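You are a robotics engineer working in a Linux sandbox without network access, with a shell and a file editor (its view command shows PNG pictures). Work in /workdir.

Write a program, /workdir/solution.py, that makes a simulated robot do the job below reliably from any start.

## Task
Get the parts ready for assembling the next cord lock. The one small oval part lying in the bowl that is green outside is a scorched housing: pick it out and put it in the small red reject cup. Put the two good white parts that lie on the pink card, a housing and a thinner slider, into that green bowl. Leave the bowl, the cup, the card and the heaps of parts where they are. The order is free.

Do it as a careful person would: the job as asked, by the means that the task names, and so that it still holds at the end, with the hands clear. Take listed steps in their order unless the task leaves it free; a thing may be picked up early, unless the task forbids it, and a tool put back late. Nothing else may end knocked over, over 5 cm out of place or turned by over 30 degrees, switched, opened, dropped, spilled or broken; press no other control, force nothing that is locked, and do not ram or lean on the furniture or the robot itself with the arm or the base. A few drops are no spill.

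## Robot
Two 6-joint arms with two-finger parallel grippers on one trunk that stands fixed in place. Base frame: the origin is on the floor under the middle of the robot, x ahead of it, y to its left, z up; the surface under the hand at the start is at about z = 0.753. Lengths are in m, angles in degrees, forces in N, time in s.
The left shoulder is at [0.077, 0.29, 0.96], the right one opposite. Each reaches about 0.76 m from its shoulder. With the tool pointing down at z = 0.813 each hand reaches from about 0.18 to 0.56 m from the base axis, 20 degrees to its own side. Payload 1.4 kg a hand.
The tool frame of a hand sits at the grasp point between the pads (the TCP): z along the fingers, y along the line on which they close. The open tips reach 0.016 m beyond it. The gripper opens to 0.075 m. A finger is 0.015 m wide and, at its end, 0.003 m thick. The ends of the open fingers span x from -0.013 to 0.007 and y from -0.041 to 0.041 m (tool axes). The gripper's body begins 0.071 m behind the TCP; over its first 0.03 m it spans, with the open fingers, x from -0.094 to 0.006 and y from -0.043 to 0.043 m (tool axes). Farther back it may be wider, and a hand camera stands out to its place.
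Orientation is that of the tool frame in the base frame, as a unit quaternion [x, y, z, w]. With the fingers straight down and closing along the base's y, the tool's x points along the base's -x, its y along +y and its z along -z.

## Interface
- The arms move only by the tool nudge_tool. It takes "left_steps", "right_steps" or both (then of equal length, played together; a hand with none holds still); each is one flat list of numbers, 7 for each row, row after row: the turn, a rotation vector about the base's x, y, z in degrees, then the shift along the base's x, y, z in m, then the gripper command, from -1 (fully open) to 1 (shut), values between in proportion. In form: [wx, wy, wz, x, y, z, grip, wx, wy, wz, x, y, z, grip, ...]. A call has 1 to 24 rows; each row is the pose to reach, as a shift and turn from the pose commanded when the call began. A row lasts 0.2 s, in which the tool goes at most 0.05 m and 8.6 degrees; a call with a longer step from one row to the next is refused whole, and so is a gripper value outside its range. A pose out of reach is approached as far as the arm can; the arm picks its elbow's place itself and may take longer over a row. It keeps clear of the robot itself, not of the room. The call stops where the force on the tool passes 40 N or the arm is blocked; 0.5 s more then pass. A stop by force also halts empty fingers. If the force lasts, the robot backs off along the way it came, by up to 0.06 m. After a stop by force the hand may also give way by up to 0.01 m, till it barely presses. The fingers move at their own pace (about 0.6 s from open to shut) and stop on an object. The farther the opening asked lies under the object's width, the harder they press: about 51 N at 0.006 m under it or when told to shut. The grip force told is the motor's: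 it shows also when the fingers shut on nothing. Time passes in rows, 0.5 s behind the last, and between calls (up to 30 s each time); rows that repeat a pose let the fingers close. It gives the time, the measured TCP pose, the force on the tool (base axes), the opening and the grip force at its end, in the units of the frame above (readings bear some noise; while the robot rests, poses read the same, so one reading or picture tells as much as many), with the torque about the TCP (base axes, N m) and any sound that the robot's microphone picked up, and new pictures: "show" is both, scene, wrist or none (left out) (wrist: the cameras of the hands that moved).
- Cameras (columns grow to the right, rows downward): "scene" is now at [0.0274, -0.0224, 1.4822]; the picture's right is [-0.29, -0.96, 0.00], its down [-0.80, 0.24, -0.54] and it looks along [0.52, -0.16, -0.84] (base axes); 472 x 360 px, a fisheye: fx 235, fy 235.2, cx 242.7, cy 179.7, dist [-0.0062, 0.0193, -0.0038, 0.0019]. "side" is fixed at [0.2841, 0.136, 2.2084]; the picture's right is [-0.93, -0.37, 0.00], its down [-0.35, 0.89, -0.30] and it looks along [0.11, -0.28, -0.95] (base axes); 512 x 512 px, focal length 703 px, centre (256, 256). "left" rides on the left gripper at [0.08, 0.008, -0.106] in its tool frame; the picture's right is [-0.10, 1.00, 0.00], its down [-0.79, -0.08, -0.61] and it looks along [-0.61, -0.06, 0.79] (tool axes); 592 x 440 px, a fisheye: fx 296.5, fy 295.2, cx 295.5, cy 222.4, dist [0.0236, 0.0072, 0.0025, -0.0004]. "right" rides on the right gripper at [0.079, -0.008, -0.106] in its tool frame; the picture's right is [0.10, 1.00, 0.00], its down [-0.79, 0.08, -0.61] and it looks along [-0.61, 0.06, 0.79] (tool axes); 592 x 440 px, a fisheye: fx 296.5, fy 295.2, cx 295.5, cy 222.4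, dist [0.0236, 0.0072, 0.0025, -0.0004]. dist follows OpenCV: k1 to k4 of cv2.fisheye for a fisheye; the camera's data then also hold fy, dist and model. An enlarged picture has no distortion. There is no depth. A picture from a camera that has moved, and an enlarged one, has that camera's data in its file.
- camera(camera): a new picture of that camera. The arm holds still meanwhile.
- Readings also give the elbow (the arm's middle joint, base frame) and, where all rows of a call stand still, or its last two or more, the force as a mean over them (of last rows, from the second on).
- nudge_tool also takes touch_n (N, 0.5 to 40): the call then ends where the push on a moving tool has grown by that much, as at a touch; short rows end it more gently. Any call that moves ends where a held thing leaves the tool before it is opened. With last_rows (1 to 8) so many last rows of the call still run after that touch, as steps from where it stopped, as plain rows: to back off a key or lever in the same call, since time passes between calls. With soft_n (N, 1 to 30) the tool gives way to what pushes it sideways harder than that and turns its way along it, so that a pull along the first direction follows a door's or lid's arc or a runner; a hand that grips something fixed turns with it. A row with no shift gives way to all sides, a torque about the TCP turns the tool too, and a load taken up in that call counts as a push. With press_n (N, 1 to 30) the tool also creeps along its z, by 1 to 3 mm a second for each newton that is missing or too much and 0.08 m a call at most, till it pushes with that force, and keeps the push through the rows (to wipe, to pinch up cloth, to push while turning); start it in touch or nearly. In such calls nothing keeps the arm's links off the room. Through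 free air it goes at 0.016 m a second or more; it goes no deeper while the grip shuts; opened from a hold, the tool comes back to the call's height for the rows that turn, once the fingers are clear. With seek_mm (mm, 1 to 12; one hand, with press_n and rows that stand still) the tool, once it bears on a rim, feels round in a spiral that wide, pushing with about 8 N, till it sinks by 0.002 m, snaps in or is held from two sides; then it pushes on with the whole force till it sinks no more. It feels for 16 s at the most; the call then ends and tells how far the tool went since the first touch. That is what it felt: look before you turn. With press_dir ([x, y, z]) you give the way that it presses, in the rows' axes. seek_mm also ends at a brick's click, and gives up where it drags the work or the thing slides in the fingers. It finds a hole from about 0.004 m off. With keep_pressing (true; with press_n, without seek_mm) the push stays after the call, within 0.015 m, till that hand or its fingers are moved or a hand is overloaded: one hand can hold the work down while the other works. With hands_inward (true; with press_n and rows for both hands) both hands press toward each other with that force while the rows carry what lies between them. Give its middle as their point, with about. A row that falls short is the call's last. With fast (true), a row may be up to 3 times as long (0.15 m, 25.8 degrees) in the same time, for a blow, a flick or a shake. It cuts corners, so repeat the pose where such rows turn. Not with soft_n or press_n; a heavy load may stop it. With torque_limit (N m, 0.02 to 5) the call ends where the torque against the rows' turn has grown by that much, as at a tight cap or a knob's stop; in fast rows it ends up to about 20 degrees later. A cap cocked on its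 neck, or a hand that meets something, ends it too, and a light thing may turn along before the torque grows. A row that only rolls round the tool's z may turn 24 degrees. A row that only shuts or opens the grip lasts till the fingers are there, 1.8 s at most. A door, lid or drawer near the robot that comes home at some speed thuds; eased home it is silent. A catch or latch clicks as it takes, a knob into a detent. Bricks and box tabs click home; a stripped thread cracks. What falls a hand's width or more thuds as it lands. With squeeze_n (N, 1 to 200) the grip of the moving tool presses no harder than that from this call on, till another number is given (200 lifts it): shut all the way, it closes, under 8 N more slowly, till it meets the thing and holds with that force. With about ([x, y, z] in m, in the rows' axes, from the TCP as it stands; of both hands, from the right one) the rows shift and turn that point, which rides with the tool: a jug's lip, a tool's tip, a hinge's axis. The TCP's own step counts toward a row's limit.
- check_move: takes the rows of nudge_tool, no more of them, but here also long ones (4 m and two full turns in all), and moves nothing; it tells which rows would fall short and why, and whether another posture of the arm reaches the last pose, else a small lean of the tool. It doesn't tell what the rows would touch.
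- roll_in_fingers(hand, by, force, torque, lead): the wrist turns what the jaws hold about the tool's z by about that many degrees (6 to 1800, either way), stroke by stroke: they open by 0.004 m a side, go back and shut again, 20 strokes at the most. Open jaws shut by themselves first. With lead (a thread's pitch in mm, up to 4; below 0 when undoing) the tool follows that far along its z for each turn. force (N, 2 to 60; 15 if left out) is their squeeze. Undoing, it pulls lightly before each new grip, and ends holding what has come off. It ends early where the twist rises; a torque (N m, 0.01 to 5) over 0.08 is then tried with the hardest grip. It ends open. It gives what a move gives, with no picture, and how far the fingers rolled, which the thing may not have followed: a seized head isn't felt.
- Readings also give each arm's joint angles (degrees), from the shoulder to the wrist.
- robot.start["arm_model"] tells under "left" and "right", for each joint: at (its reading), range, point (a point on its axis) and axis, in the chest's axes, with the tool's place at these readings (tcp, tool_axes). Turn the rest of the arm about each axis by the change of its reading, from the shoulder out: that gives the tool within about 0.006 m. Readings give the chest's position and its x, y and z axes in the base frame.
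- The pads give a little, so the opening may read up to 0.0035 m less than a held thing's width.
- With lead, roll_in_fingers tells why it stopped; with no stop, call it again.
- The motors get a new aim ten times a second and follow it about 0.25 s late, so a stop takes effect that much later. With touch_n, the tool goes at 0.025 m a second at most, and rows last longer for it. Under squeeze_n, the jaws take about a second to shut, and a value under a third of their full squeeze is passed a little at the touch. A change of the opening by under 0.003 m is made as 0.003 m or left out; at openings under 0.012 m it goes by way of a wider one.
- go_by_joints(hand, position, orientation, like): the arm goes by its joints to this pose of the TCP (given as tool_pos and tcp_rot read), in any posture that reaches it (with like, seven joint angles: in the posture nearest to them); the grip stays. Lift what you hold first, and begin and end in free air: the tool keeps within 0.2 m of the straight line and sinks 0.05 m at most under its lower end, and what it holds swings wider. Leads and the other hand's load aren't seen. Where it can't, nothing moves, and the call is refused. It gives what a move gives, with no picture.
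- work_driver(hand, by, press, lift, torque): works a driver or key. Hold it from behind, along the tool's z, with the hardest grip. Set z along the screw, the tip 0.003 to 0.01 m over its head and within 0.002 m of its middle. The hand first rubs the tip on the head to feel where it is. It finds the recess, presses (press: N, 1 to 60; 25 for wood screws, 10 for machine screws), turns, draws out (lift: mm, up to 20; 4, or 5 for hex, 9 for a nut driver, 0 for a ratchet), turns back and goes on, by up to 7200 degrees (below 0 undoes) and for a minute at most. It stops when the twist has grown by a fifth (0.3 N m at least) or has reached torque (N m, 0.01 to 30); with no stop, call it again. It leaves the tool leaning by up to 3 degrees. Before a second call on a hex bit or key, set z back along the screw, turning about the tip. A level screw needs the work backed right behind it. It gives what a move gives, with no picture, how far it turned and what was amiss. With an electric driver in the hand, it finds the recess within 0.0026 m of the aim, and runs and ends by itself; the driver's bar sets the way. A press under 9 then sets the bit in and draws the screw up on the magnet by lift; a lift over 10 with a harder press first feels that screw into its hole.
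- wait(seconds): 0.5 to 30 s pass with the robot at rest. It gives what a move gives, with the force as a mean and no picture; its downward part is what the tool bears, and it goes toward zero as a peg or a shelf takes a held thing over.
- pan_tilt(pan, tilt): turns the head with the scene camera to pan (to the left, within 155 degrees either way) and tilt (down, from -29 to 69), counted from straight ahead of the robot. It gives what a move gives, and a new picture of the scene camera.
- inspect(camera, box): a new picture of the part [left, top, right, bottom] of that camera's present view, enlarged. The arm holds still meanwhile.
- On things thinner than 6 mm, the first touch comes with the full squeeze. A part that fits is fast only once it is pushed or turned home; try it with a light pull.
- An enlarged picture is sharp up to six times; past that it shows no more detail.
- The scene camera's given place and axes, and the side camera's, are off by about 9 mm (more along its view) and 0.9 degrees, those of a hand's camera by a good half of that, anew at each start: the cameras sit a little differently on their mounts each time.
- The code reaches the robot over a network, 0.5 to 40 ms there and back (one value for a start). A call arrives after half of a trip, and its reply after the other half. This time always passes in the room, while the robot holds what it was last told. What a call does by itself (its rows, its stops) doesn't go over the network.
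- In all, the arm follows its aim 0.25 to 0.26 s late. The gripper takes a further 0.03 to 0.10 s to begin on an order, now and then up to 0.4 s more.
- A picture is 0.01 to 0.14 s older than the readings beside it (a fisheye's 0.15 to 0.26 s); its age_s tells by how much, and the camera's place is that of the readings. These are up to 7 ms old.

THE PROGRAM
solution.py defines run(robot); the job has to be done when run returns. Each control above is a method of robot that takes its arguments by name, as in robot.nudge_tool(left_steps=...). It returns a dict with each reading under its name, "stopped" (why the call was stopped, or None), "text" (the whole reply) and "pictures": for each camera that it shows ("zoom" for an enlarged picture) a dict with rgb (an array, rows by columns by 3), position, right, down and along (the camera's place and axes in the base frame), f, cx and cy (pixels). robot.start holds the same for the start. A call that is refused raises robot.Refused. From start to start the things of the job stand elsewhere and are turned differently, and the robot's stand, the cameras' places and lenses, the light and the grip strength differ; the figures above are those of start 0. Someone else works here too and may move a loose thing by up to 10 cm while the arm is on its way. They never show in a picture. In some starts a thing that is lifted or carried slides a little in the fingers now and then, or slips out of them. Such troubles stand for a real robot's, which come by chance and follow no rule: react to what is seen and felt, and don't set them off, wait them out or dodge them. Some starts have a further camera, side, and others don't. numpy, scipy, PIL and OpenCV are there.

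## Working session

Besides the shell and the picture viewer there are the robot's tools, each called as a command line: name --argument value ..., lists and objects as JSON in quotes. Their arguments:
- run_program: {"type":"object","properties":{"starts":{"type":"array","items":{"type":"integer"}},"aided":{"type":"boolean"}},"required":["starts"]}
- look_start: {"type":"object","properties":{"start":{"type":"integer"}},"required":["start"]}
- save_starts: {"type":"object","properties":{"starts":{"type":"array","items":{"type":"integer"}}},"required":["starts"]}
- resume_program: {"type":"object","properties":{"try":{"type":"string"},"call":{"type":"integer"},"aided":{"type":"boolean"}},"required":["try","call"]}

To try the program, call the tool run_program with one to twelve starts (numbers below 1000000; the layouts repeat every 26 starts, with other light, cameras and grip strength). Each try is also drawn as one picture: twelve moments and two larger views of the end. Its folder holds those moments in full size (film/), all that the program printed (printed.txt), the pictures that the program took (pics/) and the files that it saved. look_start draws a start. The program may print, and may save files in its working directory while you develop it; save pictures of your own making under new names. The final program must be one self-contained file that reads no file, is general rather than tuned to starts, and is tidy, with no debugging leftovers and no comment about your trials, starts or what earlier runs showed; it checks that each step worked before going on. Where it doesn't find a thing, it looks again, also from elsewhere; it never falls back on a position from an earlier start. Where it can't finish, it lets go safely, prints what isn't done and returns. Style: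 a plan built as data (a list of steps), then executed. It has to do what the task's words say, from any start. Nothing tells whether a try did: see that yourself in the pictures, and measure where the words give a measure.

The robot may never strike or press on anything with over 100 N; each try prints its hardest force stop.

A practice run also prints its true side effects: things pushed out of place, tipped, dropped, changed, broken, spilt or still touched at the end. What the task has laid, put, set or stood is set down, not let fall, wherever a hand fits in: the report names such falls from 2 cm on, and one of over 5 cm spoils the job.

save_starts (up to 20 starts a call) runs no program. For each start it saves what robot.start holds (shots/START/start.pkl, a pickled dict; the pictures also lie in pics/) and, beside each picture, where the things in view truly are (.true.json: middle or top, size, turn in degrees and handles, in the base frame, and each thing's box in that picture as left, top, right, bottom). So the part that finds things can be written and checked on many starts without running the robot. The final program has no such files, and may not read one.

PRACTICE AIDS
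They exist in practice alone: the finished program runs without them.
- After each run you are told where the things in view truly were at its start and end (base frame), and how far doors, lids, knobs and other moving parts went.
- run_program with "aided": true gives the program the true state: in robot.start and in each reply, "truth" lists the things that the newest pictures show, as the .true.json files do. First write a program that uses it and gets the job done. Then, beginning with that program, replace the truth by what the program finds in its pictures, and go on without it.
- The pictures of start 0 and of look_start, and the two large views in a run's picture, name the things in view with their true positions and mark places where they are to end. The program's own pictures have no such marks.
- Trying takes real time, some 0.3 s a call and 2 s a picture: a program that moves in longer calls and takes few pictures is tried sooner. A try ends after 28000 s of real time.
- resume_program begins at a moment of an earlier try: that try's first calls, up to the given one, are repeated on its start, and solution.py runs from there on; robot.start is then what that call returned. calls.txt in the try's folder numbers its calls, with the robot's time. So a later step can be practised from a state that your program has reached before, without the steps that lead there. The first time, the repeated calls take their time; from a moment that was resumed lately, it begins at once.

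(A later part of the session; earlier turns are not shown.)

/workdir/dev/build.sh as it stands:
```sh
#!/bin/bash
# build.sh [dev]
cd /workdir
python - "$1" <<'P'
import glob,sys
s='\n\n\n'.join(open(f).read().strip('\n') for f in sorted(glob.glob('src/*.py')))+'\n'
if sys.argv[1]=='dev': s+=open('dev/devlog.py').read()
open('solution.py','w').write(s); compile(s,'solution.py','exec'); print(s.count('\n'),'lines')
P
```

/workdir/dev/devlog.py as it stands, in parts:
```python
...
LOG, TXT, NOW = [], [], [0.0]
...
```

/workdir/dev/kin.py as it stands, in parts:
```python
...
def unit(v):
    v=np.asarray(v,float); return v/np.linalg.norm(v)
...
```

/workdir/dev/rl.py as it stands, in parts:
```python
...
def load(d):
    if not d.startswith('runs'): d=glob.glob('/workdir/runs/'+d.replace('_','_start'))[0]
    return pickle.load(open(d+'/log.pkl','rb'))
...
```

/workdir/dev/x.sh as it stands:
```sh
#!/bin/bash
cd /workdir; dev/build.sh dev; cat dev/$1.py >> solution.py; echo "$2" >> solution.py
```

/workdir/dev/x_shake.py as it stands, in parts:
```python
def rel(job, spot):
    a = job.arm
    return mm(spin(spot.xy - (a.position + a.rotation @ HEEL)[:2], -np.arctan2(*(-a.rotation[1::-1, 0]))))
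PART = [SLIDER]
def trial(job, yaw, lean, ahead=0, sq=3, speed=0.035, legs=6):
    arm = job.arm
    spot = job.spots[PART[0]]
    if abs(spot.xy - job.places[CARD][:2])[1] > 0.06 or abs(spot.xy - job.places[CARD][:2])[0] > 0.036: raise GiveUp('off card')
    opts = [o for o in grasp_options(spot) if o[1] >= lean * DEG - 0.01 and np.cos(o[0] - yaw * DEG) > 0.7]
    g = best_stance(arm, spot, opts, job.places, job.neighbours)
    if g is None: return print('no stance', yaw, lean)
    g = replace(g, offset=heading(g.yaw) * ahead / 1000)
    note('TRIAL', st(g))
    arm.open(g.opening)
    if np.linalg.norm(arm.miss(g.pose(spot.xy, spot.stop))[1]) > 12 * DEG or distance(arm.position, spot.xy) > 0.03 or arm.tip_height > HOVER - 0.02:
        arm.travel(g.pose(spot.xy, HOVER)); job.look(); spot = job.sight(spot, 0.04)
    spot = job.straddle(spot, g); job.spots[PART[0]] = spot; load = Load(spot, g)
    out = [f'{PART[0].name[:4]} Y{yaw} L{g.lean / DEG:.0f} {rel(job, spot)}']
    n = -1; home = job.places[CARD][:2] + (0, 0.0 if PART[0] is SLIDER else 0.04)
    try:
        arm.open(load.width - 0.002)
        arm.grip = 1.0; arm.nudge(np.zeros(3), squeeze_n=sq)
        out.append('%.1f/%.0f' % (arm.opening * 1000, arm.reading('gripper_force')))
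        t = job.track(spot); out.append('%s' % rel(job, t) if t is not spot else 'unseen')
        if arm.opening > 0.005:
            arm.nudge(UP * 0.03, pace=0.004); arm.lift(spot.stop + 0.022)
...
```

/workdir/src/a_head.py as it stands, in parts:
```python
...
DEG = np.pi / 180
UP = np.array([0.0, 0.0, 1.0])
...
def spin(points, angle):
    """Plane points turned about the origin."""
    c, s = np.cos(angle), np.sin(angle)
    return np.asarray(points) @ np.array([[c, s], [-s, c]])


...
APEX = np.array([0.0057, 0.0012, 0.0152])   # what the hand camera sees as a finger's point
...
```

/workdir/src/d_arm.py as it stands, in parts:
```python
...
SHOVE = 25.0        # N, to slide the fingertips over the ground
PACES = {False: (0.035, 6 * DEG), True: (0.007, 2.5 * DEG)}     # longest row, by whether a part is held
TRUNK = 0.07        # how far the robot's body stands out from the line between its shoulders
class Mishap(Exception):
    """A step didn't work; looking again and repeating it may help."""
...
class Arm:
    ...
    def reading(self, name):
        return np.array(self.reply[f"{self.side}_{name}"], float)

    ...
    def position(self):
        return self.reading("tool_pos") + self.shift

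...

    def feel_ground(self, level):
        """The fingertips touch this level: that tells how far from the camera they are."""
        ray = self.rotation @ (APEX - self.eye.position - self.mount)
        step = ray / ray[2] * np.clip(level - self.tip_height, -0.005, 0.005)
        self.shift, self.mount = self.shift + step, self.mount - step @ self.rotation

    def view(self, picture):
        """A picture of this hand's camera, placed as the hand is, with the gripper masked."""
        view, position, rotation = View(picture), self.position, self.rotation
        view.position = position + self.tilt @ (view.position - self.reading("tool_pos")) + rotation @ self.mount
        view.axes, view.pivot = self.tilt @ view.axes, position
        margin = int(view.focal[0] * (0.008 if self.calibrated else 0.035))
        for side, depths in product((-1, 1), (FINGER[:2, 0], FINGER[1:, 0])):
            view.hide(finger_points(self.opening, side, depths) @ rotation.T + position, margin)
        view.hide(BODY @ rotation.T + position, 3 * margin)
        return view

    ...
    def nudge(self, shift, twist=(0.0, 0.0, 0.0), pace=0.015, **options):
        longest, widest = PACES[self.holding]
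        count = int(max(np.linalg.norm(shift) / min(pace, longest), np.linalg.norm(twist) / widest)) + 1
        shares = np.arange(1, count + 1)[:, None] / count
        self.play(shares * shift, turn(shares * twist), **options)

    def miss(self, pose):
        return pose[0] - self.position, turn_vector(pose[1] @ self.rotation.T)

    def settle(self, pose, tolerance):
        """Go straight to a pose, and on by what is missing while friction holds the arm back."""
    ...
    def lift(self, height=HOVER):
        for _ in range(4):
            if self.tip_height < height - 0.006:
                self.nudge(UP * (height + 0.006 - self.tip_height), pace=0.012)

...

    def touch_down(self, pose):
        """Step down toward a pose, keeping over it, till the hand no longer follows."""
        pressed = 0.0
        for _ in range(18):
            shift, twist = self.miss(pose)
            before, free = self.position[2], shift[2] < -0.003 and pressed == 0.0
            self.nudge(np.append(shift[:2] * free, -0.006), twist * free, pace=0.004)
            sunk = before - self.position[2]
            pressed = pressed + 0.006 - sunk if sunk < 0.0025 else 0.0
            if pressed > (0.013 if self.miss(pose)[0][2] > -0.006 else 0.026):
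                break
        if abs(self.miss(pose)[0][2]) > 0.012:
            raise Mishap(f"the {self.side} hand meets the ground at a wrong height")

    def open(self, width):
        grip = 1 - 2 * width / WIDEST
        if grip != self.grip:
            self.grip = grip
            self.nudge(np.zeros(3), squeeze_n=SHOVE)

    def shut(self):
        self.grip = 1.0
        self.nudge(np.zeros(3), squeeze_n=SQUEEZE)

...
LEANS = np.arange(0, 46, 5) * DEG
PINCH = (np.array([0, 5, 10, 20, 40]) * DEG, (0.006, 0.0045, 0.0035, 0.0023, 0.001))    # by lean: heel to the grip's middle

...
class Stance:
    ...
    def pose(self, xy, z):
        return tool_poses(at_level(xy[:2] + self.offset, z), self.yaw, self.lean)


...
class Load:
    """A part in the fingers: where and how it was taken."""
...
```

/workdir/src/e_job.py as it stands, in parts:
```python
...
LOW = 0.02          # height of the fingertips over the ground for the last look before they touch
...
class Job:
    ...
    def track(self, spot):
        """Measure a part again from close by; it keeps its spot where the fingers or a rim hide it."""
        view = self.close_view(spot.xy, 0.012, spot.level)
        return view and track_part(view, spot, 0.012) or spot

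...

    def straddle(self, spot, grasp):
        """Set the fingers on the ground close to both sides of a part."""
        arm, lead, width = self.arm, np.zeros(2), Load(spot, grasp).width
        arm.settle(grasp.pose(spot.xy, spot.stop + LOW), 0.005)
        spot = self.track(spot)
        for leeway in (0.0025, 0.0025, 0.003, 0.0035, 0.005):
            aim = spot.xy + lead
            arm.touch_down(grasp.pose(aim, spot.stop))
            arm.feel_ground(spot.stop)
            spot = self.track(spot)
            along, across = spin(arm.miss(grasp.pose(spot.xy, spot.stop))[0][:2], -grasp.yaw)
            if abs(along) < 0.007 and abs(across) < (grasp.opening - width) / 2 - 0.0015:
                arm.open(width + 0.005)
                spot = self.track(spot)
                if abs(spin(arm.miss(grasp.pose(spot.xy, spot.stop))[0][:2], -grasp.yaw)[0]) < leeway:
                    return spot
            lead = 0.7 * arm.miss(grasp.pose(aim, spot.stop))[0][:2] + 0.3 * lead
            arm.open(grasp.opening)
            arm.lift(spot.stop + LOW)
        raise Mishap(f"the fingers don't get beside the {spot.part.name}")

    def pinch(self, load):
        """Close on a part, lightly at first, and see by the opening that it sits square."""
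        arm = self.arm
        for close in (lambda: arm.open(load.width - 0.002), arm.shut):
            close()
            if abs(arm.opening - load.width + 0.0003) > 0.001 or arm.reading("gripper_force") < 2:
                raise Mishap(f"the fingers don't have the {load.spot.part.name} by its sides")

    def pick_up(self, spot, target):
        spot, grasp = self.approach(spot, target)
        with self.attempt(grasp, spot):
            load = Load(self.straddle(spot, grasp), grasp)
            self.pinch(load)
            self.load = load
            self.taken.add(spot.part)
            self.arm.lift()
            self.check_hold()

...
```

View /workdir/dev/m1.png

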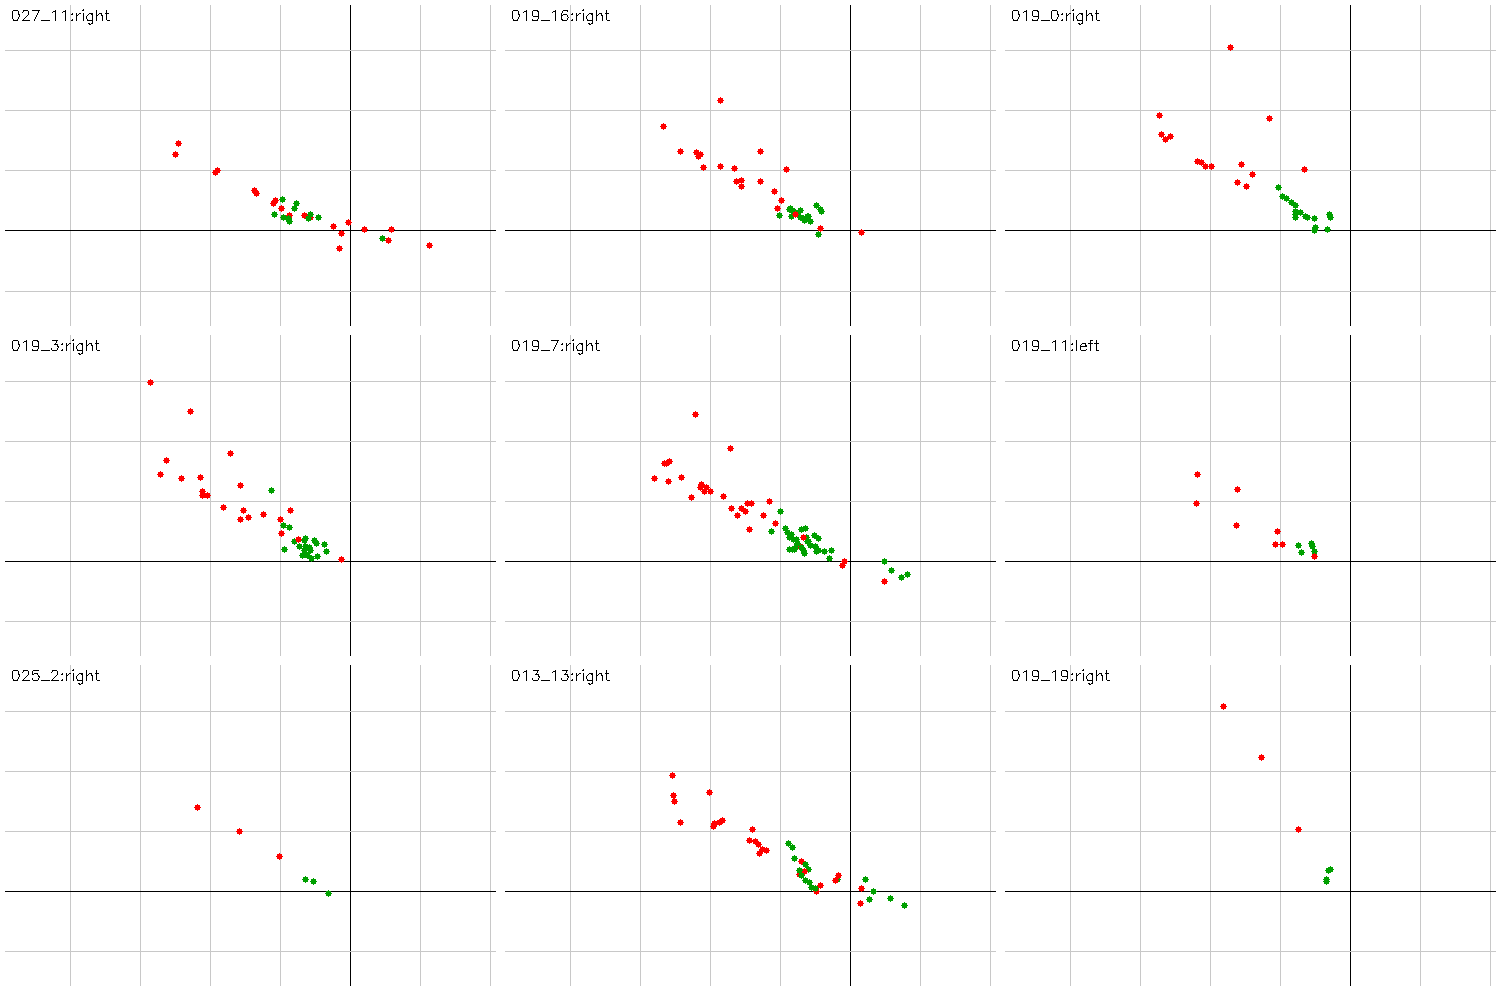

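```bash
cd /workdir && python - <<'E'
import re
p='src/d_arm.py'; s=open(p).read()
a=s.index('    def feel_ground'); b=s.index('    def view(self')
s=s[:a]+'''    def feel_ground(self, level):
        """The fingertips touch this level: that tells their height and, seen steeply, their way from the camera."""
        ray = unit(self.rotation @ (APEX - self.eye.position - self.mount))
        rise = np.clip(level - self.tip_height, -0.006, 0.006)
        step = ray * ray[2] * rise / (ray[2] ** 2 + 0.45)
        self.shift, self.mount = self.shift + np.append(step[:2], rise), self.mount - step @ self.rotation

'''+s[b:]
a=s.index('    def touch_down'); b=s.index('    def open(self')
s=s[:a]+'''    def touch_down(self, pose):
        """Step down toward a pose, keeping over it, till the ground holds the hand up; then ease off."""
        pressed = 0.0
        for _ in range(20):
            shift, twist = self.miss(pose)
            before, free = self.position[2], shift[2] < -0.003 and pressed == 0.0
            self.nudge(np.append(shift[:2] * free, -0.006), twist * free, pace=0.004)
            sunk = before - self.position[2]
            pressed = pressed + 0.006 - max(sunk, 0) if sunk < 0.0025 else 0.0
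            if pressed > (0.007 if self.reading("mean force")[2] > TOUCH else 0.04):
                break
        self.nudge(UP * min(pressed, EASE), pace=0.004)
        if abs(self.miss(pose)[0][2]) > 0.012:
            raise Mishap(f"the {self.side} hand meets the ground at a wrong height")

'''+s[b:]
s=s.replace('''PACES = {''','''TOUCH = 5.0         # N upward, more than the joints' friction makes
EASE = 0.008
PACES = {''')
s=s.replace("(np.array([0, 5, 10, 20, 40]) * DEG, (0.006, 0.0045, 0.0035, 0.0023, 0.001))","(np.array([0, 5, 20, 30, 45]) * DEG, (0.006, 0.0045, 0.002, 0.0006, -0.0003))")
open(p,'w').write(s)
p='src/e_job.py'; s=open(p).read()
s=s.replace("""        for leeway in (0.0025, 0.0025, 0.003, 0.0035, 0.005):
""","""        for patience in (1, 1, 1, 1, 1.2, 1.4, 1.7, 2):
            leeway = patience * np.interp(grasp.lean, (15 * DEG, 30 * DEG), (0.0025, 0.0016))
""")
open(p,'w').write(s)
p='dev/x_shake.py'; s=open(p).read()
s=s.replace("ahead=0, sq=3, speed=0.035, legs=6):","ahead=0, first=-2, ease=8, sq=3, speed=0.035, legs=2):\n    globals()['EASE'] = ease / 1000; n0 = sum('TOUCH' in t for t in TXT)")
s=s.replace("arm.open(load.width - 0.002)","arm.open(load.width + first / 1000)")
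s=s.replace("{rel(job, spot)}']","f{first} e{ease} n{sum(\"TOUCH\" in t for t in TXT) - n0} {rel(job, spot)}']")
open(p,'w').write(s)
E
dev/x.sh x_shake "TRIALS=lambda c: [(SLIDER,0,0,0,f,e) for f,e in [(1,8),(-2,8),(1,4),(1,8),(-2,8),(1,4)]]"
```

```text
1516 lines
```

run_program --starts '[11,20]' --aided true

```text
start 11: the program ran to its end; ended at 658 s after 522 calls; force stops 0; side effects: none; picture: runs/028_start11/film.png
truly, at the start (base frame, m): scorched cord lock housing middle [0.53, 0.15, 0.761], turned 90.0 degrees; reject cup middle [0.442, -0.133, 0.768], turned 137.0 degrees; cord lock housing middle [0.63, 0.04, 0.754], turned 90.0 degrees; weighing bowl middle [0.53, 0.15, 0.775], turned 90.0 degrees; cord lock slider middle [0.631, 0.0, 0.753], turned 90.0 degrees; cord lock housing middle [0.87, -0.513, 0.768], turned 10.0 degrees; cord lock housing middle [0.845, -0.506, 0.766], turned -152.0 degrees; cord lock housing middle [0.87, -0.477, 0.763], turned 168.0 degrees; cord lock housing middle [0.859, -0.488, 0.769], turned 123.0 degrees; cord lock housing middle [0.883, -0.488, 0.767], turned 174.0 degrees; cord lock housing middle [0.842, -0.479, 0.765], turned 139.0 degrees; cord lock housing middle [0.812, -0.506, 0.759], turned -32.0 degrees; cord lock housing middle [0.864, -0.465, 0.77], turned 23.0 degrees; cord lock housing middle [0.825, -0.514, 0.768], turned 114.0 degrees; cord lock housing middle [0.859, -0.432, 0.763], turned -93.0 degrees; cord lock housing middle [0.874, -0.448, 0.776], turned 134.0 degrees
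truly, at the end (base frame, m): scorched cord lock housing middle [0.53, 0.15, 0.761], turned 90.0 degrees; reject cup middle [0.442, -0.133, 0.768], turned 137.0 degrees; cord lock housing middle [0.629, 0.047, 0.754], turned 90.0 degrees; weighing bowl middle [0.53, 0.15, 0.775], turned 90.0 degrees; cord lock slider middle [0.637, 0.002, 0.753], turned 125.0 degrees; cord lock housing middle [0.87, -0.513, 0.768], turned 10.0 degrees; cord lock housing middle [0.845, -0.506, 0.766], turned -152.0 degrees; cord lock housing middle [0.87, -0.477, 0.763], turned 168.0 degrees; cord lock housing middle [0.859, -0.488, 0.769], turned 123.0 degrees; cord lock housing middle [0.883, -0.488, 0.767], turned 174.0 degrees; cord lock housing middle [0.842, -0.479, 0.765], turned 139.0 degrees; cord lock housing middle [0.812, -0.506, 0.759], turned -32.0 degrees; cord lock housing middle [0.864, -0.465, 0.77], turned 23.0 degrees; cord lock housing middle [0.825, -0.514, 0.768], turned 114.0 degrees; cord lock housing middle [0.859, -0.432, 0.763], turned -93.0 degrees; cord lock housing middle [0.874, -0.448, 0.776], turned 134.0 degrees
slid Y0 L45 f1 e8 n3 [0.9 0.2] | 22.0/6 | [-0.3  0.4] | OK
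slid Y0 L45 f-2 e8 n4 [-1.  -1.8] | 0.0/22 | [-15.9  -1.5]
slid Y0 L40 f1 e4 n8 [2.1 1.5] | 22.2/6 | [2.  0.4] | OK
slid Y0 L45 f1 e8 n4 [ 0.3 -1.6] | 21.2/6 | [-0.2  0.5] | LOST in leg 1
slid Y0 L40 f-2 e8 n3 [-0.4  0.5] | 22.0/6 | [-0.4  0.4] | OK
slid Y0 L45 f1 e4 n3 [-1.8 -0.2] | 21.7/3 | [-1.   0.8] | OK
robot s 658, calls 523, real s 1096

start 20: the program ran to its end; ended at 415 s after 324 calls; force stops 0; side effects: none; picture: runs/028_start20/film.png
truly, at the start (base frame, m): scorched cord lock housing middle [0.48, 0.05, 0.761], turned 90.0 degrees; reject cup middle [0.399, -0.175, 0.768], turned 156.0 degrees; cord lock housing middle [0.58, -0.06, 0.754], turned 90.0 degrees; weighing bowl middle [0.48, 0.05, 0.775], turned 90.0 degrees; cord lock slider middle [0.581, -0.1, 0.753], turned 90.0 degrees; cord lock housing middle [0.82, -0.613, 0.768], turned 10.0 degrees; cord lock housing middle [0.794, -0.606, 0.766], turned -152.0 degrees; cord lock housing middle [0.82, -0.577, 0.763], turned 168.0 degrees; cord lock housing middle [0.809, -0.589, 0.769], turned 123.0 degrees; cord lock housing middle [0.833, -0.588, 0.767], turned 174.0 degrees; cord lock housing middle [0.792, -0.579, 0.765], turned 139.0 degrees; cord lock housing middle [0.762, -0.607, 0.759], turned -32.0 degrees; cord lock housing middle [0.781, -0.627, 0.766], turned -59.0 degrees; cord lock housing middle [0.814, -0.565, 0.77], turned 23.0 degrees; cord lock housing middle [0.802, -0.536, 0.757], turned -139.0 degrees; cord lock housing middle [0.791, -0.557, 0.76], turned 6.0 degrees
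truly, at the end (base frame, m): scorched cord lock housing middle [0.48, 0.05, 0.761], turned 90.0 degrees; reject cup middle [0.399, -0.175, 0.768], turned 156.0 degrees; cord lock housing middle [0.58, -0.06, 0.754], turned 90.0 degrees; weighing bowl middle [0.48, 0.05, 0.775], turned 90.0 degrees; cord lock slider middle [0.593, -0.095, 0.753], turned 84.0 degrees; cord lock housing middle [0.781, -0.571, 0.753], turned 145.0 degrees; cord lock housing middle [0.82, -0.613, 0.768], turned 10.0 degrees; cord lock housing middle [0.794, -0.606, 0.766], turned -152.0 degrees; cord lock housing middle [0.82, -0.577, 0.763], turned 168.0 degrees; cord lock housing middle [0.809, -0.589, 0.769], turned 123.0 degrees; cord lock housing middle [0.833, -0.588, 0.767], turned 174.0 degrees; cord lock housing middle [0.792, -0.579, 0.765], turned 139.0 degrees; cord lock housing middle [0.762, -0.607, 0.759], turned -32.0 degrees; cord lock housing middle [0.781, -0.627, 0.766], turned -59.0 degrees; cord lock housing middle [0.814, -0.565, 0.77], turned 23.0 degrees; cord lock housing middle [0.802, -0.536, 0.757], turned -139.0 degrees
slid Y0 L25 f1 e8 n2 [-0.   0.6] | 22.0/6 | [-0.1  0.2] | OK
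slid Y0 L25 f-2 e8 n2 [ 2.2 -0.2] | 22.0/7 | [4.9 0.4] | LOST in leg -1
slid Y0 L30 f1 e4 n1 [ 1.2 -0.6] | 22.0/7 | [0.8 0.1] | OK
slid Y0 L30 f1 e8 n4 [ 1.4 -0.9] | 22.0/6 | [1.4 0.5] | OK
slid Y0 L30 f-2 e8 n2 [0.7 0.7] | 22.0/6 | [1.5 0.1] | OK
slid Y0 L25 f1 e4 n2 [ 1.2 -1.1] | 22.0/7 | [0.9 0.2] | OK
robot s 414, calls 325, real s 772
```

```bash
cd /workdir && cat runs/027_start20/printed.txt; grep -hoE "\| [0-9.]+/[0-9]+ .*" runs/026_start*/printed.txt | grep -E "/[3-8] " | awk '{print $2, $NF}' | sort | uniq -c | tr '\n' ';'; grep -E "TOUCH|track|TRIAL|feel" runs/028_start11/notes.txt | cut -c1-120 | sed -n 30,62p
```

```text
slid Y0 L25 [0.7 0.5] | 22.0/7 | [ 0.6 -0.1] | OK
slid Y0 L25 [0.4 0.2] | 21.8/7 | [0.3 0.6] | OK
slid Y0 L25 [ 6.5 -1.6] | 18.4/2 | [11.8 -0.3] | OK
slid Y0 L30 [-3.3 -0.3] | 0.0/1 | [-8.3 -0.1]
slid Y0 L30 [ 4.1 -0.7] | 22.0/7 | [3.8 0.3] | LOST in leg 5
slid Y0 L30 [ 0.4 -0.6] | 22.0/6 | [-0.   0.2] | OK
slid Y0 L30 [5.1 1. ] | 0.0/19 | unseen
good Y0 L30 [ 0.7 -0.8] | 25.2/6 | [-0.4  0.2] | OK
good Y0 L30 [-0.  -0.8] | 25.0/7 | [-0.2  0.4] | OK
good Y0 L30 [ 1.7 -0.6] | 25.4/7 | unseen | OK
good Y90 L40 [-0.3 -0.2] | 16.4/6 | [ 1.9 -0. ] | OK
good Y90 L35 [0.4 1.8] | 16.4/7 | [0.6 0.4] | OK
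good Y90 L35 [ 1.7 -0.3] | 16.4/6 | [0.4 0.2] | OK
robot s 928, calls 718, real s 1181
      1 13.4/7 OK;      2 13.5/6 -1;      1 13.5/6 OK;      1 13.6/6 OK;      2 13.6/7 OK;      1 13.6/8 OK;      1 13.8/6 15;      1 13.8/6 OK;      1 13.8/7 OK;      1 13.9/6 -1;      1 21.7/6 OK;      1 21.8/7 OK;      1 21.8/8 OK;      1 22.0/6 OK;      1 22.0/7 OK;      1 22.0/8 OK;      6 22.1/7 OK;      1 22.1/8 OK;141 183.5 TOUCH miss [-1.1 -1.1  0.1] [-0.1 -0.1  0. ]
141 183.5 feel [-0.4  1.1  5.8]
142 183.5 track slider@[640.8   8.9] 90 - 1.54 from heel [-1.7 -2.3]
144 185.1 track slider@[641.4   9.9] 94 - 1.48 from heel [-1.  -1.8]
147 188.5 track slider@[628.6   8.7] 113 - 1.45 from heel [-15.9  -1.5]
151 193.1 TRIAL right yaw 24 lean 40 op 36 off [0. 0.] cost 4.1
158 202.2 track slider@[622.6   5.9] 116 - 1.75 from heel [-5.2 -0.1]
166 213.0 TOUCH miss [-0.6  0.2  2.5] [-0.   0.1  0.2]
166 213.0 feel [-1.1  1.2  7. ]
167 213.0 track slider@[625.2   7.3] 117 - 1.68 from heel [3.8 0.8]
169 214.6 track slider@[625.5   8.1] 118 - 1.58 from heel [2.2 1.5]
182 233.0 TOUCH miss [-1.5 -0.4 -0.7] [-0.   0.2  0.2]
182 233.0 feel [-0.9  1.2  6.7]
183 233.0 track slider@[623.1   7.9] 117 - 1.60 from heel [-3.5  0.6]
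185 234.6 track slider@[623.1   7.8] 117 - 1.59 from heel [-3.4  0.6]
199 253.9 TOUCH miss [1.2 0.1 1. ] [ 0.1 -0.4  0.1]
199 253.9 feel [-1.2  1.2  7.2]
200 253.9 track slider@[624.5  10.1] 117 - 1.68 from heel [5.5 0.8]
202 255.5 track slider@[624.6  10. ] 118 - 1.65 from heel [5.2 0.8]
215 273.8 TOUCH miss [-0.3 -0.4 -0. ] [-0.1  0.3 -0.2]
215 273.8 feel [-1.2  1.2  7.2]
216 273.8 track slider@[624.7  10.3] 118 - 1.59 from heel [-0.9  0.1]
218 275.1 track slider@[624.3  10.6] 117 - 1.48 from heel [-4.  -0.2]
231 292.8 TOUCH miss [-3.1 -1.6 -0.2] [-0.3  1.   0.1]
231 292.8 feel [-1.1  1.2  7. ]
232 292.8 track slider@[624.6   9.5] 118 - 1.58 from heel [-2.  -0.6]
234 294.3 track slider@[624.7   9. ] 117 - 1.50 from heel [-2.5 -1.3]
247 312.5 TOUCH miss [ 0.6 -1.   0.4] [ 0.1 -0.1 -0.3]
247 312.5 feel [-1.3  1.2  7.2]
248 312.5 track slider@[625.2   8.3] 118 - 1.67 from heel [ 4.  -1.6]
250 314.1 track slider@[625.4   8.1] 117 - 1.61 from heel [ 3.7 -1.6]
263 332.5 TOUCH miss [-0.8  0.  -0.4] [-0.  -0.2  0. ]
263 332.5 feel [-1.1  1.2  7. ]
```

```bash
cd /workdir && python - <<'E'
p='src/e_job.py'; s=open(p).read()
a=s.index('    def straddle'); b=s.index('    def pick_up')
s=s[:a]+'''    def straddle(self, spot, grasp):
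        """Set the fingers on the ground close to both sides of a part, aiming anew till they stand at its middle."""
        arm, width = self.arm, Load(spot, grasp).width
        leeway = np.interp(grasp.lean, (15 * DEG, 30 * DEG), (0.0025, 0.0017))

        def miss():
            return spin(arm.miss(grasp.pose(spot.xy, spot.stop))[0][:2], -grasp.yaw)

        arm.settle(grasp.pose(spot.xy, spot.stop + LOW), 0.005)
        spot = self.track(spot)
        aim = spot.xy
        for landing in range(8):
            arm.touch_down(grasp.pose(aim, spot.stop))
            arm.feel_ground(spot.stop)
            spot = self.track(spot)
            if all(np.abs(miss()) < (leeway + 0.003, (grasp.opening - width) / 2 - 0.0015)):
                arm.open(width + 0.005)
                spot = self.track(spot)
                if abs(miss()[0]) < leeway * max(1, landing / 4):
                    return spot
            aim = aim + spin(miss(), grasp.yaw) * (0.55 if landing else 0.85)
            arm.open(grasp.opening)
            arm.lift(spot.stop + LOW)
        raise Mishap(f"the fingers don't get beside the {spot.part.name}")

    def pinch(self, load):
        """Close lightly on a part, and see by the opening that it sits square."""
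        arm = self.arm
        arm.open(load.width + 0.001)
        arm.shut()
        if abs(arm.opening + PADS_GIVE - load.width) > 0.0007:
            raise Mishap(f"the fingers don't have the {load.spot.part.name} by its sides")

'''+s[b:]
open(p,'w').write(s)
p='src/d_arm.py'; s=open(p).read()
s=s.replace("EASE = 0.008\n","PADS_GIVE = 0.0004\n").replace("self.nudge(UP * min(pressed, EASE), pace=0.004)","self.nudge(UP * 0.005, pace=0.004)")
open(p,'w').write(s)
E
dev/build.sh dev
```

```text
1519 lines
```

run_program --starts '[16,19,25,11,17,21]' --aided true

```text
start 16: the program ran to its end; ended at 216 s after 146 calls; force stops 0; side effects: none; picture: runs/029_start16/film.png
truly, at the start (base frame, m): scorched cord lock housing middle [0.43, 0.05, 0.761], turned 90.0 degrees; reject cup middle [0.414, -0.087, 0.768], turned -38.0 degrees; cord lock housing middle [0.53, -0.06, 0.754], turned 90.0 degrees; weighing bowl middle [0.43, 0.05, 0.775], turned 90.0 degrees; cord lock slider middle [0.531, -0.1, 0.753], turned 90.0 degrees; cord lock housing middle [0.77, -0.613, 0.768], turned 10.0 degrees; cord lock housing middle [0.745, -0.606, 0.766], turned -152.0 degrees; cord lock housing middle [0.77, -0.577, 0.763], turned 168.0 degrees; cord lock housing middle [0.759, -0.588, 0.769], turned 123.0 degrees; cord lock housing middle [0.783, -0.588, 0.767], turned 174.0 degrees; cord lock housing middle [0.742, -0.579, 0.765], turned 139.0 degrees; cord lock housing middle [0.712, -0.606, 0.759], turned -32.0 degrees; cord lock housing middle [0.731, -0.626, 0.766], turned -59.0 degrees; cord lock housing middle [0.764, -0.565, 0.77], turned 23.0 degrees; cord lock housing middle [0.752, -0.536, 0.757], turned -139.0 degrees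; cord lock housing middle [0.742, -0.557, 0.76], turned 6.0 degrees
truly, at the end (base frame, m): scorched cord lock housing middle [0.423, -0.075, 0.761], turned 49.0 degrees; reject cup middle [0.416, -0.087, 0.768], turned -41.0 degrees; cord lock housing middle [0.437, 0.049, 0.761], turned 46.0 degrees; weighing bowl middle [0.43, 0.05, 0.775], turned 90.0 degrees; cord lock slider middle [0.415, 0.051, 0.76], turned 90.0 degrees; cord lock housing middle [0.77, -0.613, 0.768], turned 10.0 degrees; cord lock housing middle [0.745, -0.606, 0.766], turned -152.0 degrees; cord lock housing middle [0.77, -0.577, 0.763], turned 168.0 degrees; cord lock housing middle [0.759, -0.588, 0.769], turned 123.0 degrees; cord lock housing middle [0.783, -0.588, 0.767], turned 174.0 degrees; cord lock housing middle [0.742, -0.579, 0.765], turned 139.0 degrees; cord lock housing middle [0.712, -0.606, 0.759], turned -32.0 degrees; cord lock housing middle [0.731, -0.626, 0.766], turned -59.0 degrees; cord lock housing middle [0.764, -0.565, 0.77], turned 23.0 degrees; cord lock housing middle [0.752, -0.536, 0.757], turned -139.0 degrees; cord lock housing middle [0.742, -0.557, 0.76], turned 6.0 degrees
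Done.
robot s 216, calls 147, real s 422

start 19: the program ran to its end; ended at 91 s after 64 calls; force stops 0; side effects: reject housing is still touched; picture: runs/029_start19/film.png
truly, at the start (base frame, m): scorched cord lock housing middle [0.339, -0.269, 0.761], turned 45.0 degrees; reject cup middle [0.202, -0.214, 0.768], turned -8.0 degrees; cord lock housing middle [0.332, -0.417, 0.754], turned 45.0 degrees; weighing bowl middle [0.339, -0.269, 0.775], turned 45.0 degrees; cord lock slider middle [0.305, -0.446, 0.753], turned 45.0 degrees; cord lock housing middle [0.111, -0.978, 0.768], turned -35.0 degrees; cord lock housing middle [0.098, -0.955, 0.766], turned 163.0 degrees; cord lock housing middle [0.1, -0.942, 0.76], turned -147.0 degrees; cord lock housing middle [0.136, -0.953, 0.763], turned 123.0 degrees; cord lock housing middle [0.12, -0.953, 0.769], turned 78.0 degrees; cord lock housing middle [0.138, -0.97, 0.767], turned 129.0 degrees; cord lock housing middle [0.115, -0.934, 0.765], turned 94.0 degrees; cord lock housing middle [0.074, -0.932, 0.759], turned -77.0 degrees; cord lock housing middle [0.074, -0.96, 0.766], turned -104.0 degrees; cord lock housing middle [0.14, -0.94, 0.77], turned -22.0 degrees; cord lock housing middle [0.13, -0.918, 0.76], turned -39.0 degrees
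truly, at the end (base frame, m): scorched cord lock housing middle [0.2, -0.201, 0.784], turned 102.0 degrees; reject cup middle [0.202, -0.214, 0.768], turned -8.0 degrees; cord lock housing middle [0.332, -0.417, 0.754], turned 45.0 degrees; weighing bowl middle [0.34, -0.269, 0.775], turned 45.0 degrees; cord lock slider middle [0.305, -0.446, 0.753], turned 45.0 degrees; cord lock housing middle [0.111, -0.978, 0.768], turned -35.0 degrees; cord lock housing middle [0.098, -0.955, 0.766], turned 163.0 degrees; cord lock housing middle [0.1, -0.942, 0.76], turned -147.0 degrees; cord lock housing middle [0.136, -0.953, 0.763], turned 123.0 degrees; cord lock housing middle [0.12, -0.953, 0.769], turned 78.0 degrees; cord lock housing middle [0.138, -0.97, 0.767], turned 129.0 degrees; cord lock housing middle [0.115, -0.934, 0.765], turned 94.0 degrees; cord lock housing middle [0.074, -0.932, 0.759], turned -77.0 degrees; cord lock housing middle [0.074, -0.96, 0.766], turned -104.0 degrees; cord lock housing middle [0.14, -0.94, 0.77], turned -22.0 degrees; cord lock housing middle [0.13, -0.918, 0.76], turned -39.0 degrees
Looking again: the fingers don't have the scorched housing by its sides.
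solution.py", line 1395, in bring
    self.put_in(target)
    ~~~~~~~~~~~^^^^^^^^
  File "solution.py", line 1484, in g
    out = f(self, *a, **k)
  File "solution.py", line 1360, in put_in
    self.set_down(stance, floor)
    ~~~~~~~~~~~~~^^^^^^^^^^^^^^^
  File "solution.py", line 1484, in g
    out = f(self, *a, **k)
  File "solution.py", line 1328, in set_down
    arm.touch_down(stance.pose(spot.xy, spot.stop))
    ~~~~~~~~~~~~~~^^^^^^^^^^^^^^^^^^^^^^^^^^^^^^^^^
  File "solution.py", line 1484, in g
    out = f(self, *a, **k)
  File "solution.py", line 878, in touch_down
    if pressed > (0.007 if self.reading("mean force")[2] > TOUCH else 0.04):
                           ~~~~~~~~~~~~^^^^^^^^^^^^^^
  File "solution.py", line 747, in reading
    return np.array(self.reply[f"{self.side}_{name}"], float)
                    ~~~~~~~~~~^^^^^^^^^^^^^^^^^^^^^^^
KeyError: 'right_mean force'

robot s 90, calls 65, real s 178

start 25: the program ran to its end; ended at 294 s after 201 calls; force stops 0; side effects: none; picture: runs/029_start25/film.png
truly, at the start (base frame, m): scorched cord lock housing middle [0.48, 0.05, 0.761], turned 90.0 degrees; reject cup middle [0.385, -0.108, 0.768], turned -142.0 degrees; cord lock housing middle [0.58, -0.06, 0.754], turned 90.0 degrees; weighing bowl middle [0.48, 0.05, 0.775], turned 90.0 degrees; cord lock slider middle [0.581, -0.1, 0.753], turned 90.0 degrees; cord lock housing middle [0.82, -0.613, 0.768], turned 10.0 degrees; cord lock housing middle [0.795, -0.606, 0.766], turned -152.0 degrees; cord lock housing middle [0.82, -0.577, 0.763], turned 168.0 degrees; cord lock housing middle [0.809, -0.588, 0.769], turned 123.0 degrees; cord lock housing middle [0.833, -0.588, 0.767], turned 174.0 degrees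; cord lock housing middle [0.792, -0.579, 0.765], turned 139.0 degrees; cord lock housing middle [0.762, -0.606, 0.759], turned -32.0 degrees; cord lock housing middle [0.814, -0.565, 0.77], turned 23.0 degrees; cord lock housing middle [0.802, -0.536, 0.757], turned -139.0 degrees; cord lock housing middle [0.792, -0.557, 0.76], turned 6.0 degrees; cord lock housing middle [0.775, -0.614, 0.768], turned 114.0 degrees
truly, at the end (base frame, m): scorched cord lock housing middle [0.393, -0.123, 0.761], turned 131.0 degrees; reject cup middle [0.383, -0.11, 0.768], turned -143.0 degrees; cord lock housing middle [0.489, 0.06, 0.761], turned 131.0 degrees; weighing bowl middle [0.48, 0.052, 0.775], turned 91.0 degrees; cord lock slider middle [0.475, 0.049, 0.76], turned 127.0 degrees; cord lock housing middle [0.82, -0.613, 0.768], turned 10.0 degrees; cord lock housing middle [0.795, -0.606, 0.766], turned -152.0 degrees; cord lock housing middle [0.82, -0.577, 0.763], turned 168.0 degrees; cord lock housing middle [0.809, -0.588, 0.769], turned 123.0 degrees; cord lock housing middle [0.833, -0.588, 0.767], turned 174.0 degrees; cord lock housing middle [0.792, -0.579, 0.765], turned 139.0 degrees; cord lock housing middle [0.762, -0.606, 0.759], turned -32.0 degrees; cord lock housing middle [0.814, -0.565, 0.77], turned 23.0 degrees; cord lock housing middle [0.792, -0.557, 0.76], turned 6.0 degrees; cord lock housing middle [0.775, -0.614, 0.768], turned 114.0 degrees; cord lock housing middle [0.809, -0.532, 0.763], turned -93.0 degrees
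Done.
robot s 294, calls 202, real s 503

start 11: the program ran to its end; ended at 466 s after 331 calls; force stops 0; side effects: slider in work was dropped, not set down; cord lock slider was let fall 8 cm into its place; picture: runs/029_start11/film.png
truly, at the start (base frame, m): scorched cord lock housing middle [0.53, 0.15, 0.761], turned 90.0 degrees; reject cup middle [0.442, -0.133, 0.768], turned 137.0 degrees; cord lock housing middle [0.63, 0.04, 0.754], turned 90.0 degrees; weighing bowl middle [0.53, 0.15, 0.775], turned 90.0 degrees; cord lock slider middle [0.631, 0.0, 0.753], turned 90.0 degrees; cord lock housing middle [0.87, -0.513, 0.768], turned 10.0 degrees; cord lock housing middle [0.845, -0.506, 0.766], turned -152.0 degrees; cord lock housing middle [0.87, -0.477, 0.763], turned 168.0 degrees; cord lock housing middle [0.859, -0.488, 0.769], turned 123.0 degrees; cord lock housing middle [0.883, -0.488, 0.767], turned 174.0 degrees; cord lock housing middle [0.842, -0.479, 0.765], turned 139.0 degrees; cord lock housing middle [0.812, -0.506, 0.759], turned -32.0 degrees; cord lock housing middle [0.864, -0.465, 0.77], turned 23.0 degrees; cord lock housing middle [0.825, -0.514, 0.768], turned 114.0 degrees; cord lock housing middle [0.859, -0.432, 0.763], turned -93.0 degrees; cord lock housing middle [0.874, -0.448, 0.776], turned 134.0 degrees
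truly, at the end (base frame, m): scorched cord lock housing middle [0.443, -0.149, 0.761], turned -82.0 degrees; reject cup middle [0.446, -0.133, 0.768], turned 138.0 degrees; cord lock housing middle [0.544, 0.148, 0.761], turned 87.0 degrees; weighing bowl middle [0.531, 0.152, 0.775], turned 90.0 degrees; cord lock slider middle [0.528, 0.063, 0.752], turned 163.0 degrees; cord lock housing middle [0.87, -0.513, 0.768], turned 10.0 degrees; cord lock housing middle [0.845, -0.506, 0.766], turned -152.0 degrees; cord lock housing middle [0.87, -0.477, 0.763], turned 168.0 degrees; cord lock housing middle [0.859, -0.488, 0.769], turned 123.0 degrees; cord lock housing middle [0.883, -0.488, 0.767], turned 174.0 degrees; cord lock housing middle [0.842, -0.479, 0.765], turned 139.0 degrees; cord lock housing middle [0.812, -0.506, 0.759], turned -32.0 degrees; cord lock housing middle [0.864, -0.465, 0.77], turned 23.0 degrees; cord lock housing middle [0.852, -0.436, 0.757], turned -139.0 degrees; cord lock housing middle [0.842, -0.457, 0.76], turned 6.0 degrees; cord lock housing middle [0.825, -0.514, 0.768], turned 114.0 degrees
Looking again: the left arm stopped: stopped in row 5 (left hand): the held thing left the tool; the commanded pose is now the measured one.
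Looking again: the left arm stopped: stopped in row 6 (left hand): the held thing left the tool; the commanded pose is now the measured one.
Looking again: the left arm stopped: stopped in row 19 (left hand): the held thing left the tool; the commanded pose is now the measured one.
Looking again: the slider isn't seen where it lay.
Looking again: the fingers don't have the slider by its sides.
Looking again: the fingers don't have the slider by its sides.
Looking again: the fingers don't have the slider by its sides.
Looking again: the slider isn't seen where it lay.
Not done: put the slider in the green bowl (the slider isn't seen where it lay)
robot s 466, calls 332, real s 765

start 17: the program ran to its end; ended at 256 s after 182 calls; force stops 0; side effects: none; picture: runs/029_start17/film.png
truly, at the start (base frame, m): scorched cord lock housing middle [0.43, 0.05, 0.761], turned 90.0 degrees; reject cup middle [0.438, -0.142, 0.768], turned -65.0 degrees; cord lock housing middle [0.53, -0.06, 0.754], turned 90.0 degrees; weighing bowl middle [0.43, 0.05, 0.775], turned 90.0 degrees; cord lock slider middle [0.531, -0.1, 0.753], turned 90.0 degrees; cord lock housing middle [0.77, -0.613, 0.768], turned 10.0 degrees; cord lock housing middle [0.745, -0.606, 0.766], turned -152.0 degrees; cord lock housing middle [0.77, -0.577, 0.763], turned 168.0 degrees; cord lock housing middle [0.759, -0.588, 0.769], turned 123.0 degrees; cord lock housing middle [0.783, -0.588, 0.767], turned 174.0 degrees; cord lock housing middle [0.742, -0.579, 0.765], turned 139.0 degrees; cord lock housing middle [0.712, -0.606, 0.759], turned -32.0 degrees; cord lock housing middle [0.731, -0.626, 0.766], turned -59.0 degrees; cord lock housing middle [0.764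, -0.565, 0.77], turned 23.0 degrees; cord lock housing middle [0.752, -0.536, 0.757], turned -139.0 degrees; cord lock housing middle [0.742, -0.557, 0.76], turned 6.0 degrees
truly, at the end (base frame, m): scorched cord lock housing middle [0.452, -0.137, 0.761], turned 25.0 degrees; reject cup middle [0.438, -0.142, 0.768], turned -65.0 degrees; cord lock housing middle [0.437, 0.048, 0.761], turned 45.0 degrees; weighing bowl middle [0.43, 0.05, 0.775], turned 90.0 degrees; cord lock slider middle [0.415, 0.053, 0.76], turned 78.0 degrees; cord lock housing middle [0.77, -0.613, 0.768], turned 10.0 degrees; cord lock housing middle [0.745, -0.606, 0.766], turned -152.0 degrees; cord lock housing middle [0.77, -0.577, 0.763], turned 168.0 degrees; cord lock housing middle [0.759, -0.588, 0.769], turned 123.0 degrees; cord lock housing middle [0.783, -0.588, 0.767], turned 174.0 degrees; cord lock housing middle [0.742, -0.579, 0.765], turned 139.0 degrees; cord lock housing middle [0.712, -0.606, 0.759], turned -32.0 degrees; cord lock housing middle [0.731, -0.626, 0.766], turned -59.0 degrees; cord lock housing middle [0.764, -0.565, 0.77], turned 23.0 degrees; cord lock housing middle [0.752, -0.536, 0.757], turned -139.0 degrees; cord lock housing middle [0.742, -0.557, 0.76], turned 6.0 degrees
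Done.
robot s 256, calls 183, real s 465

start 21: the program ran to its end; ended at 262 s after 172 calls; force stops 0; side effects: none; picture: runs/029_start21/film.png
truly, at the start (base frame, m): scorched cord lock housing middle [0.43, 0.1, 0.761], turned 90.0 degrees; reject cup middle [0.384, -0.036, 0.768], turned 163.0 degrees; cord lock housing middle [0.53, -0.01, 0.754], turned 90.0 degrees; weighing bowl middle [0.43, 0.1, 0.775], turned 90.0 degrees; cord lock slider middle [0.531, -0.05, 0.753], turned 90.0 degrees; cord lock housing middle [0.77, -0.563, 0.768], turned 10.0 degrees; cord lock housing middle [0.745, -0.556, 0.766], turned -152.0 degrees; cord lock housing middle [0.77, -0.527, 0.763], turned 168.0 degrees; cord lock housing middle [0.759, -0.538, 0.769], turned 123.0 degrees; cord lock housing middle [0.783, -0.538, 0.767], turned 174.0 degrees; cord lock housing middle [0.742, -0.529, 0.765], turned 139.0 degrees; cord lock housing middle [0.712, -0.556, 0.759], turned -32.0 degrees; cord lock housing middle [0.764, -0.515, 0.77], turned 23.0 degrees; cord lock housing middle [0.742, -0.507, 0.76], turned 6.0 degrees; cord lock housing middle [0.725, -0.564, 0.768], turned 114.0 degrees; cord lock housing middle [0.759, -0.482, 0.763], turned -93.0 degrees
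truly, at the end (base frame, m): scorched cord lock housing middle [0.369, -0.039, 0.761], turned -157.0 degrees; reject cup middle [0.384, -0.036, 0.768], turned 163.0 degrees; cord lock housing middle [0.44, 0.101, 0.761], turned 52.0 degrees; weighing bowl middle [0.43, 0.1, 0.775], turned 90.0 degrees; cord lock slider middle [0.415, 0.101, 0.76], turned 93.0 degrees; cord lock housing middle [0.77, -0.563, 0.768], turned 10.0 degrees; cord lock housing middle [0.745, -0.556, 0.766], turned -152.0 degrees; cord lock housing middle [0.77, -0.527, 0.763], turned 168.0 degrees; cord lock housing middle [0.759, -0.538, 0.769], turned 123.0 degrees; cord lock housing middle [0.783, -0.538, 0.767], turned 174.0 degrees; cord lock housing middle [0.742, -0.529, 0.765], turned 139.0 degrees; cord lock housing middle [0.712, -0.556, 0.759], turned -32.0 degrees; cord lock housing middle [0.764, -0.515, 0.77], turned 23.0 degrees; cord lock housing middle [0.742, -0.507, 0.76], turned 6.0 degrees; cord lock housing middle [0.725, -0.564, 0.768], turned 114.0 degrees; cord lock housing middle [0.759, -0.482, 0.763], turned -93.0 degrees
Done.
robot s 262, calls 173, real s 484
```

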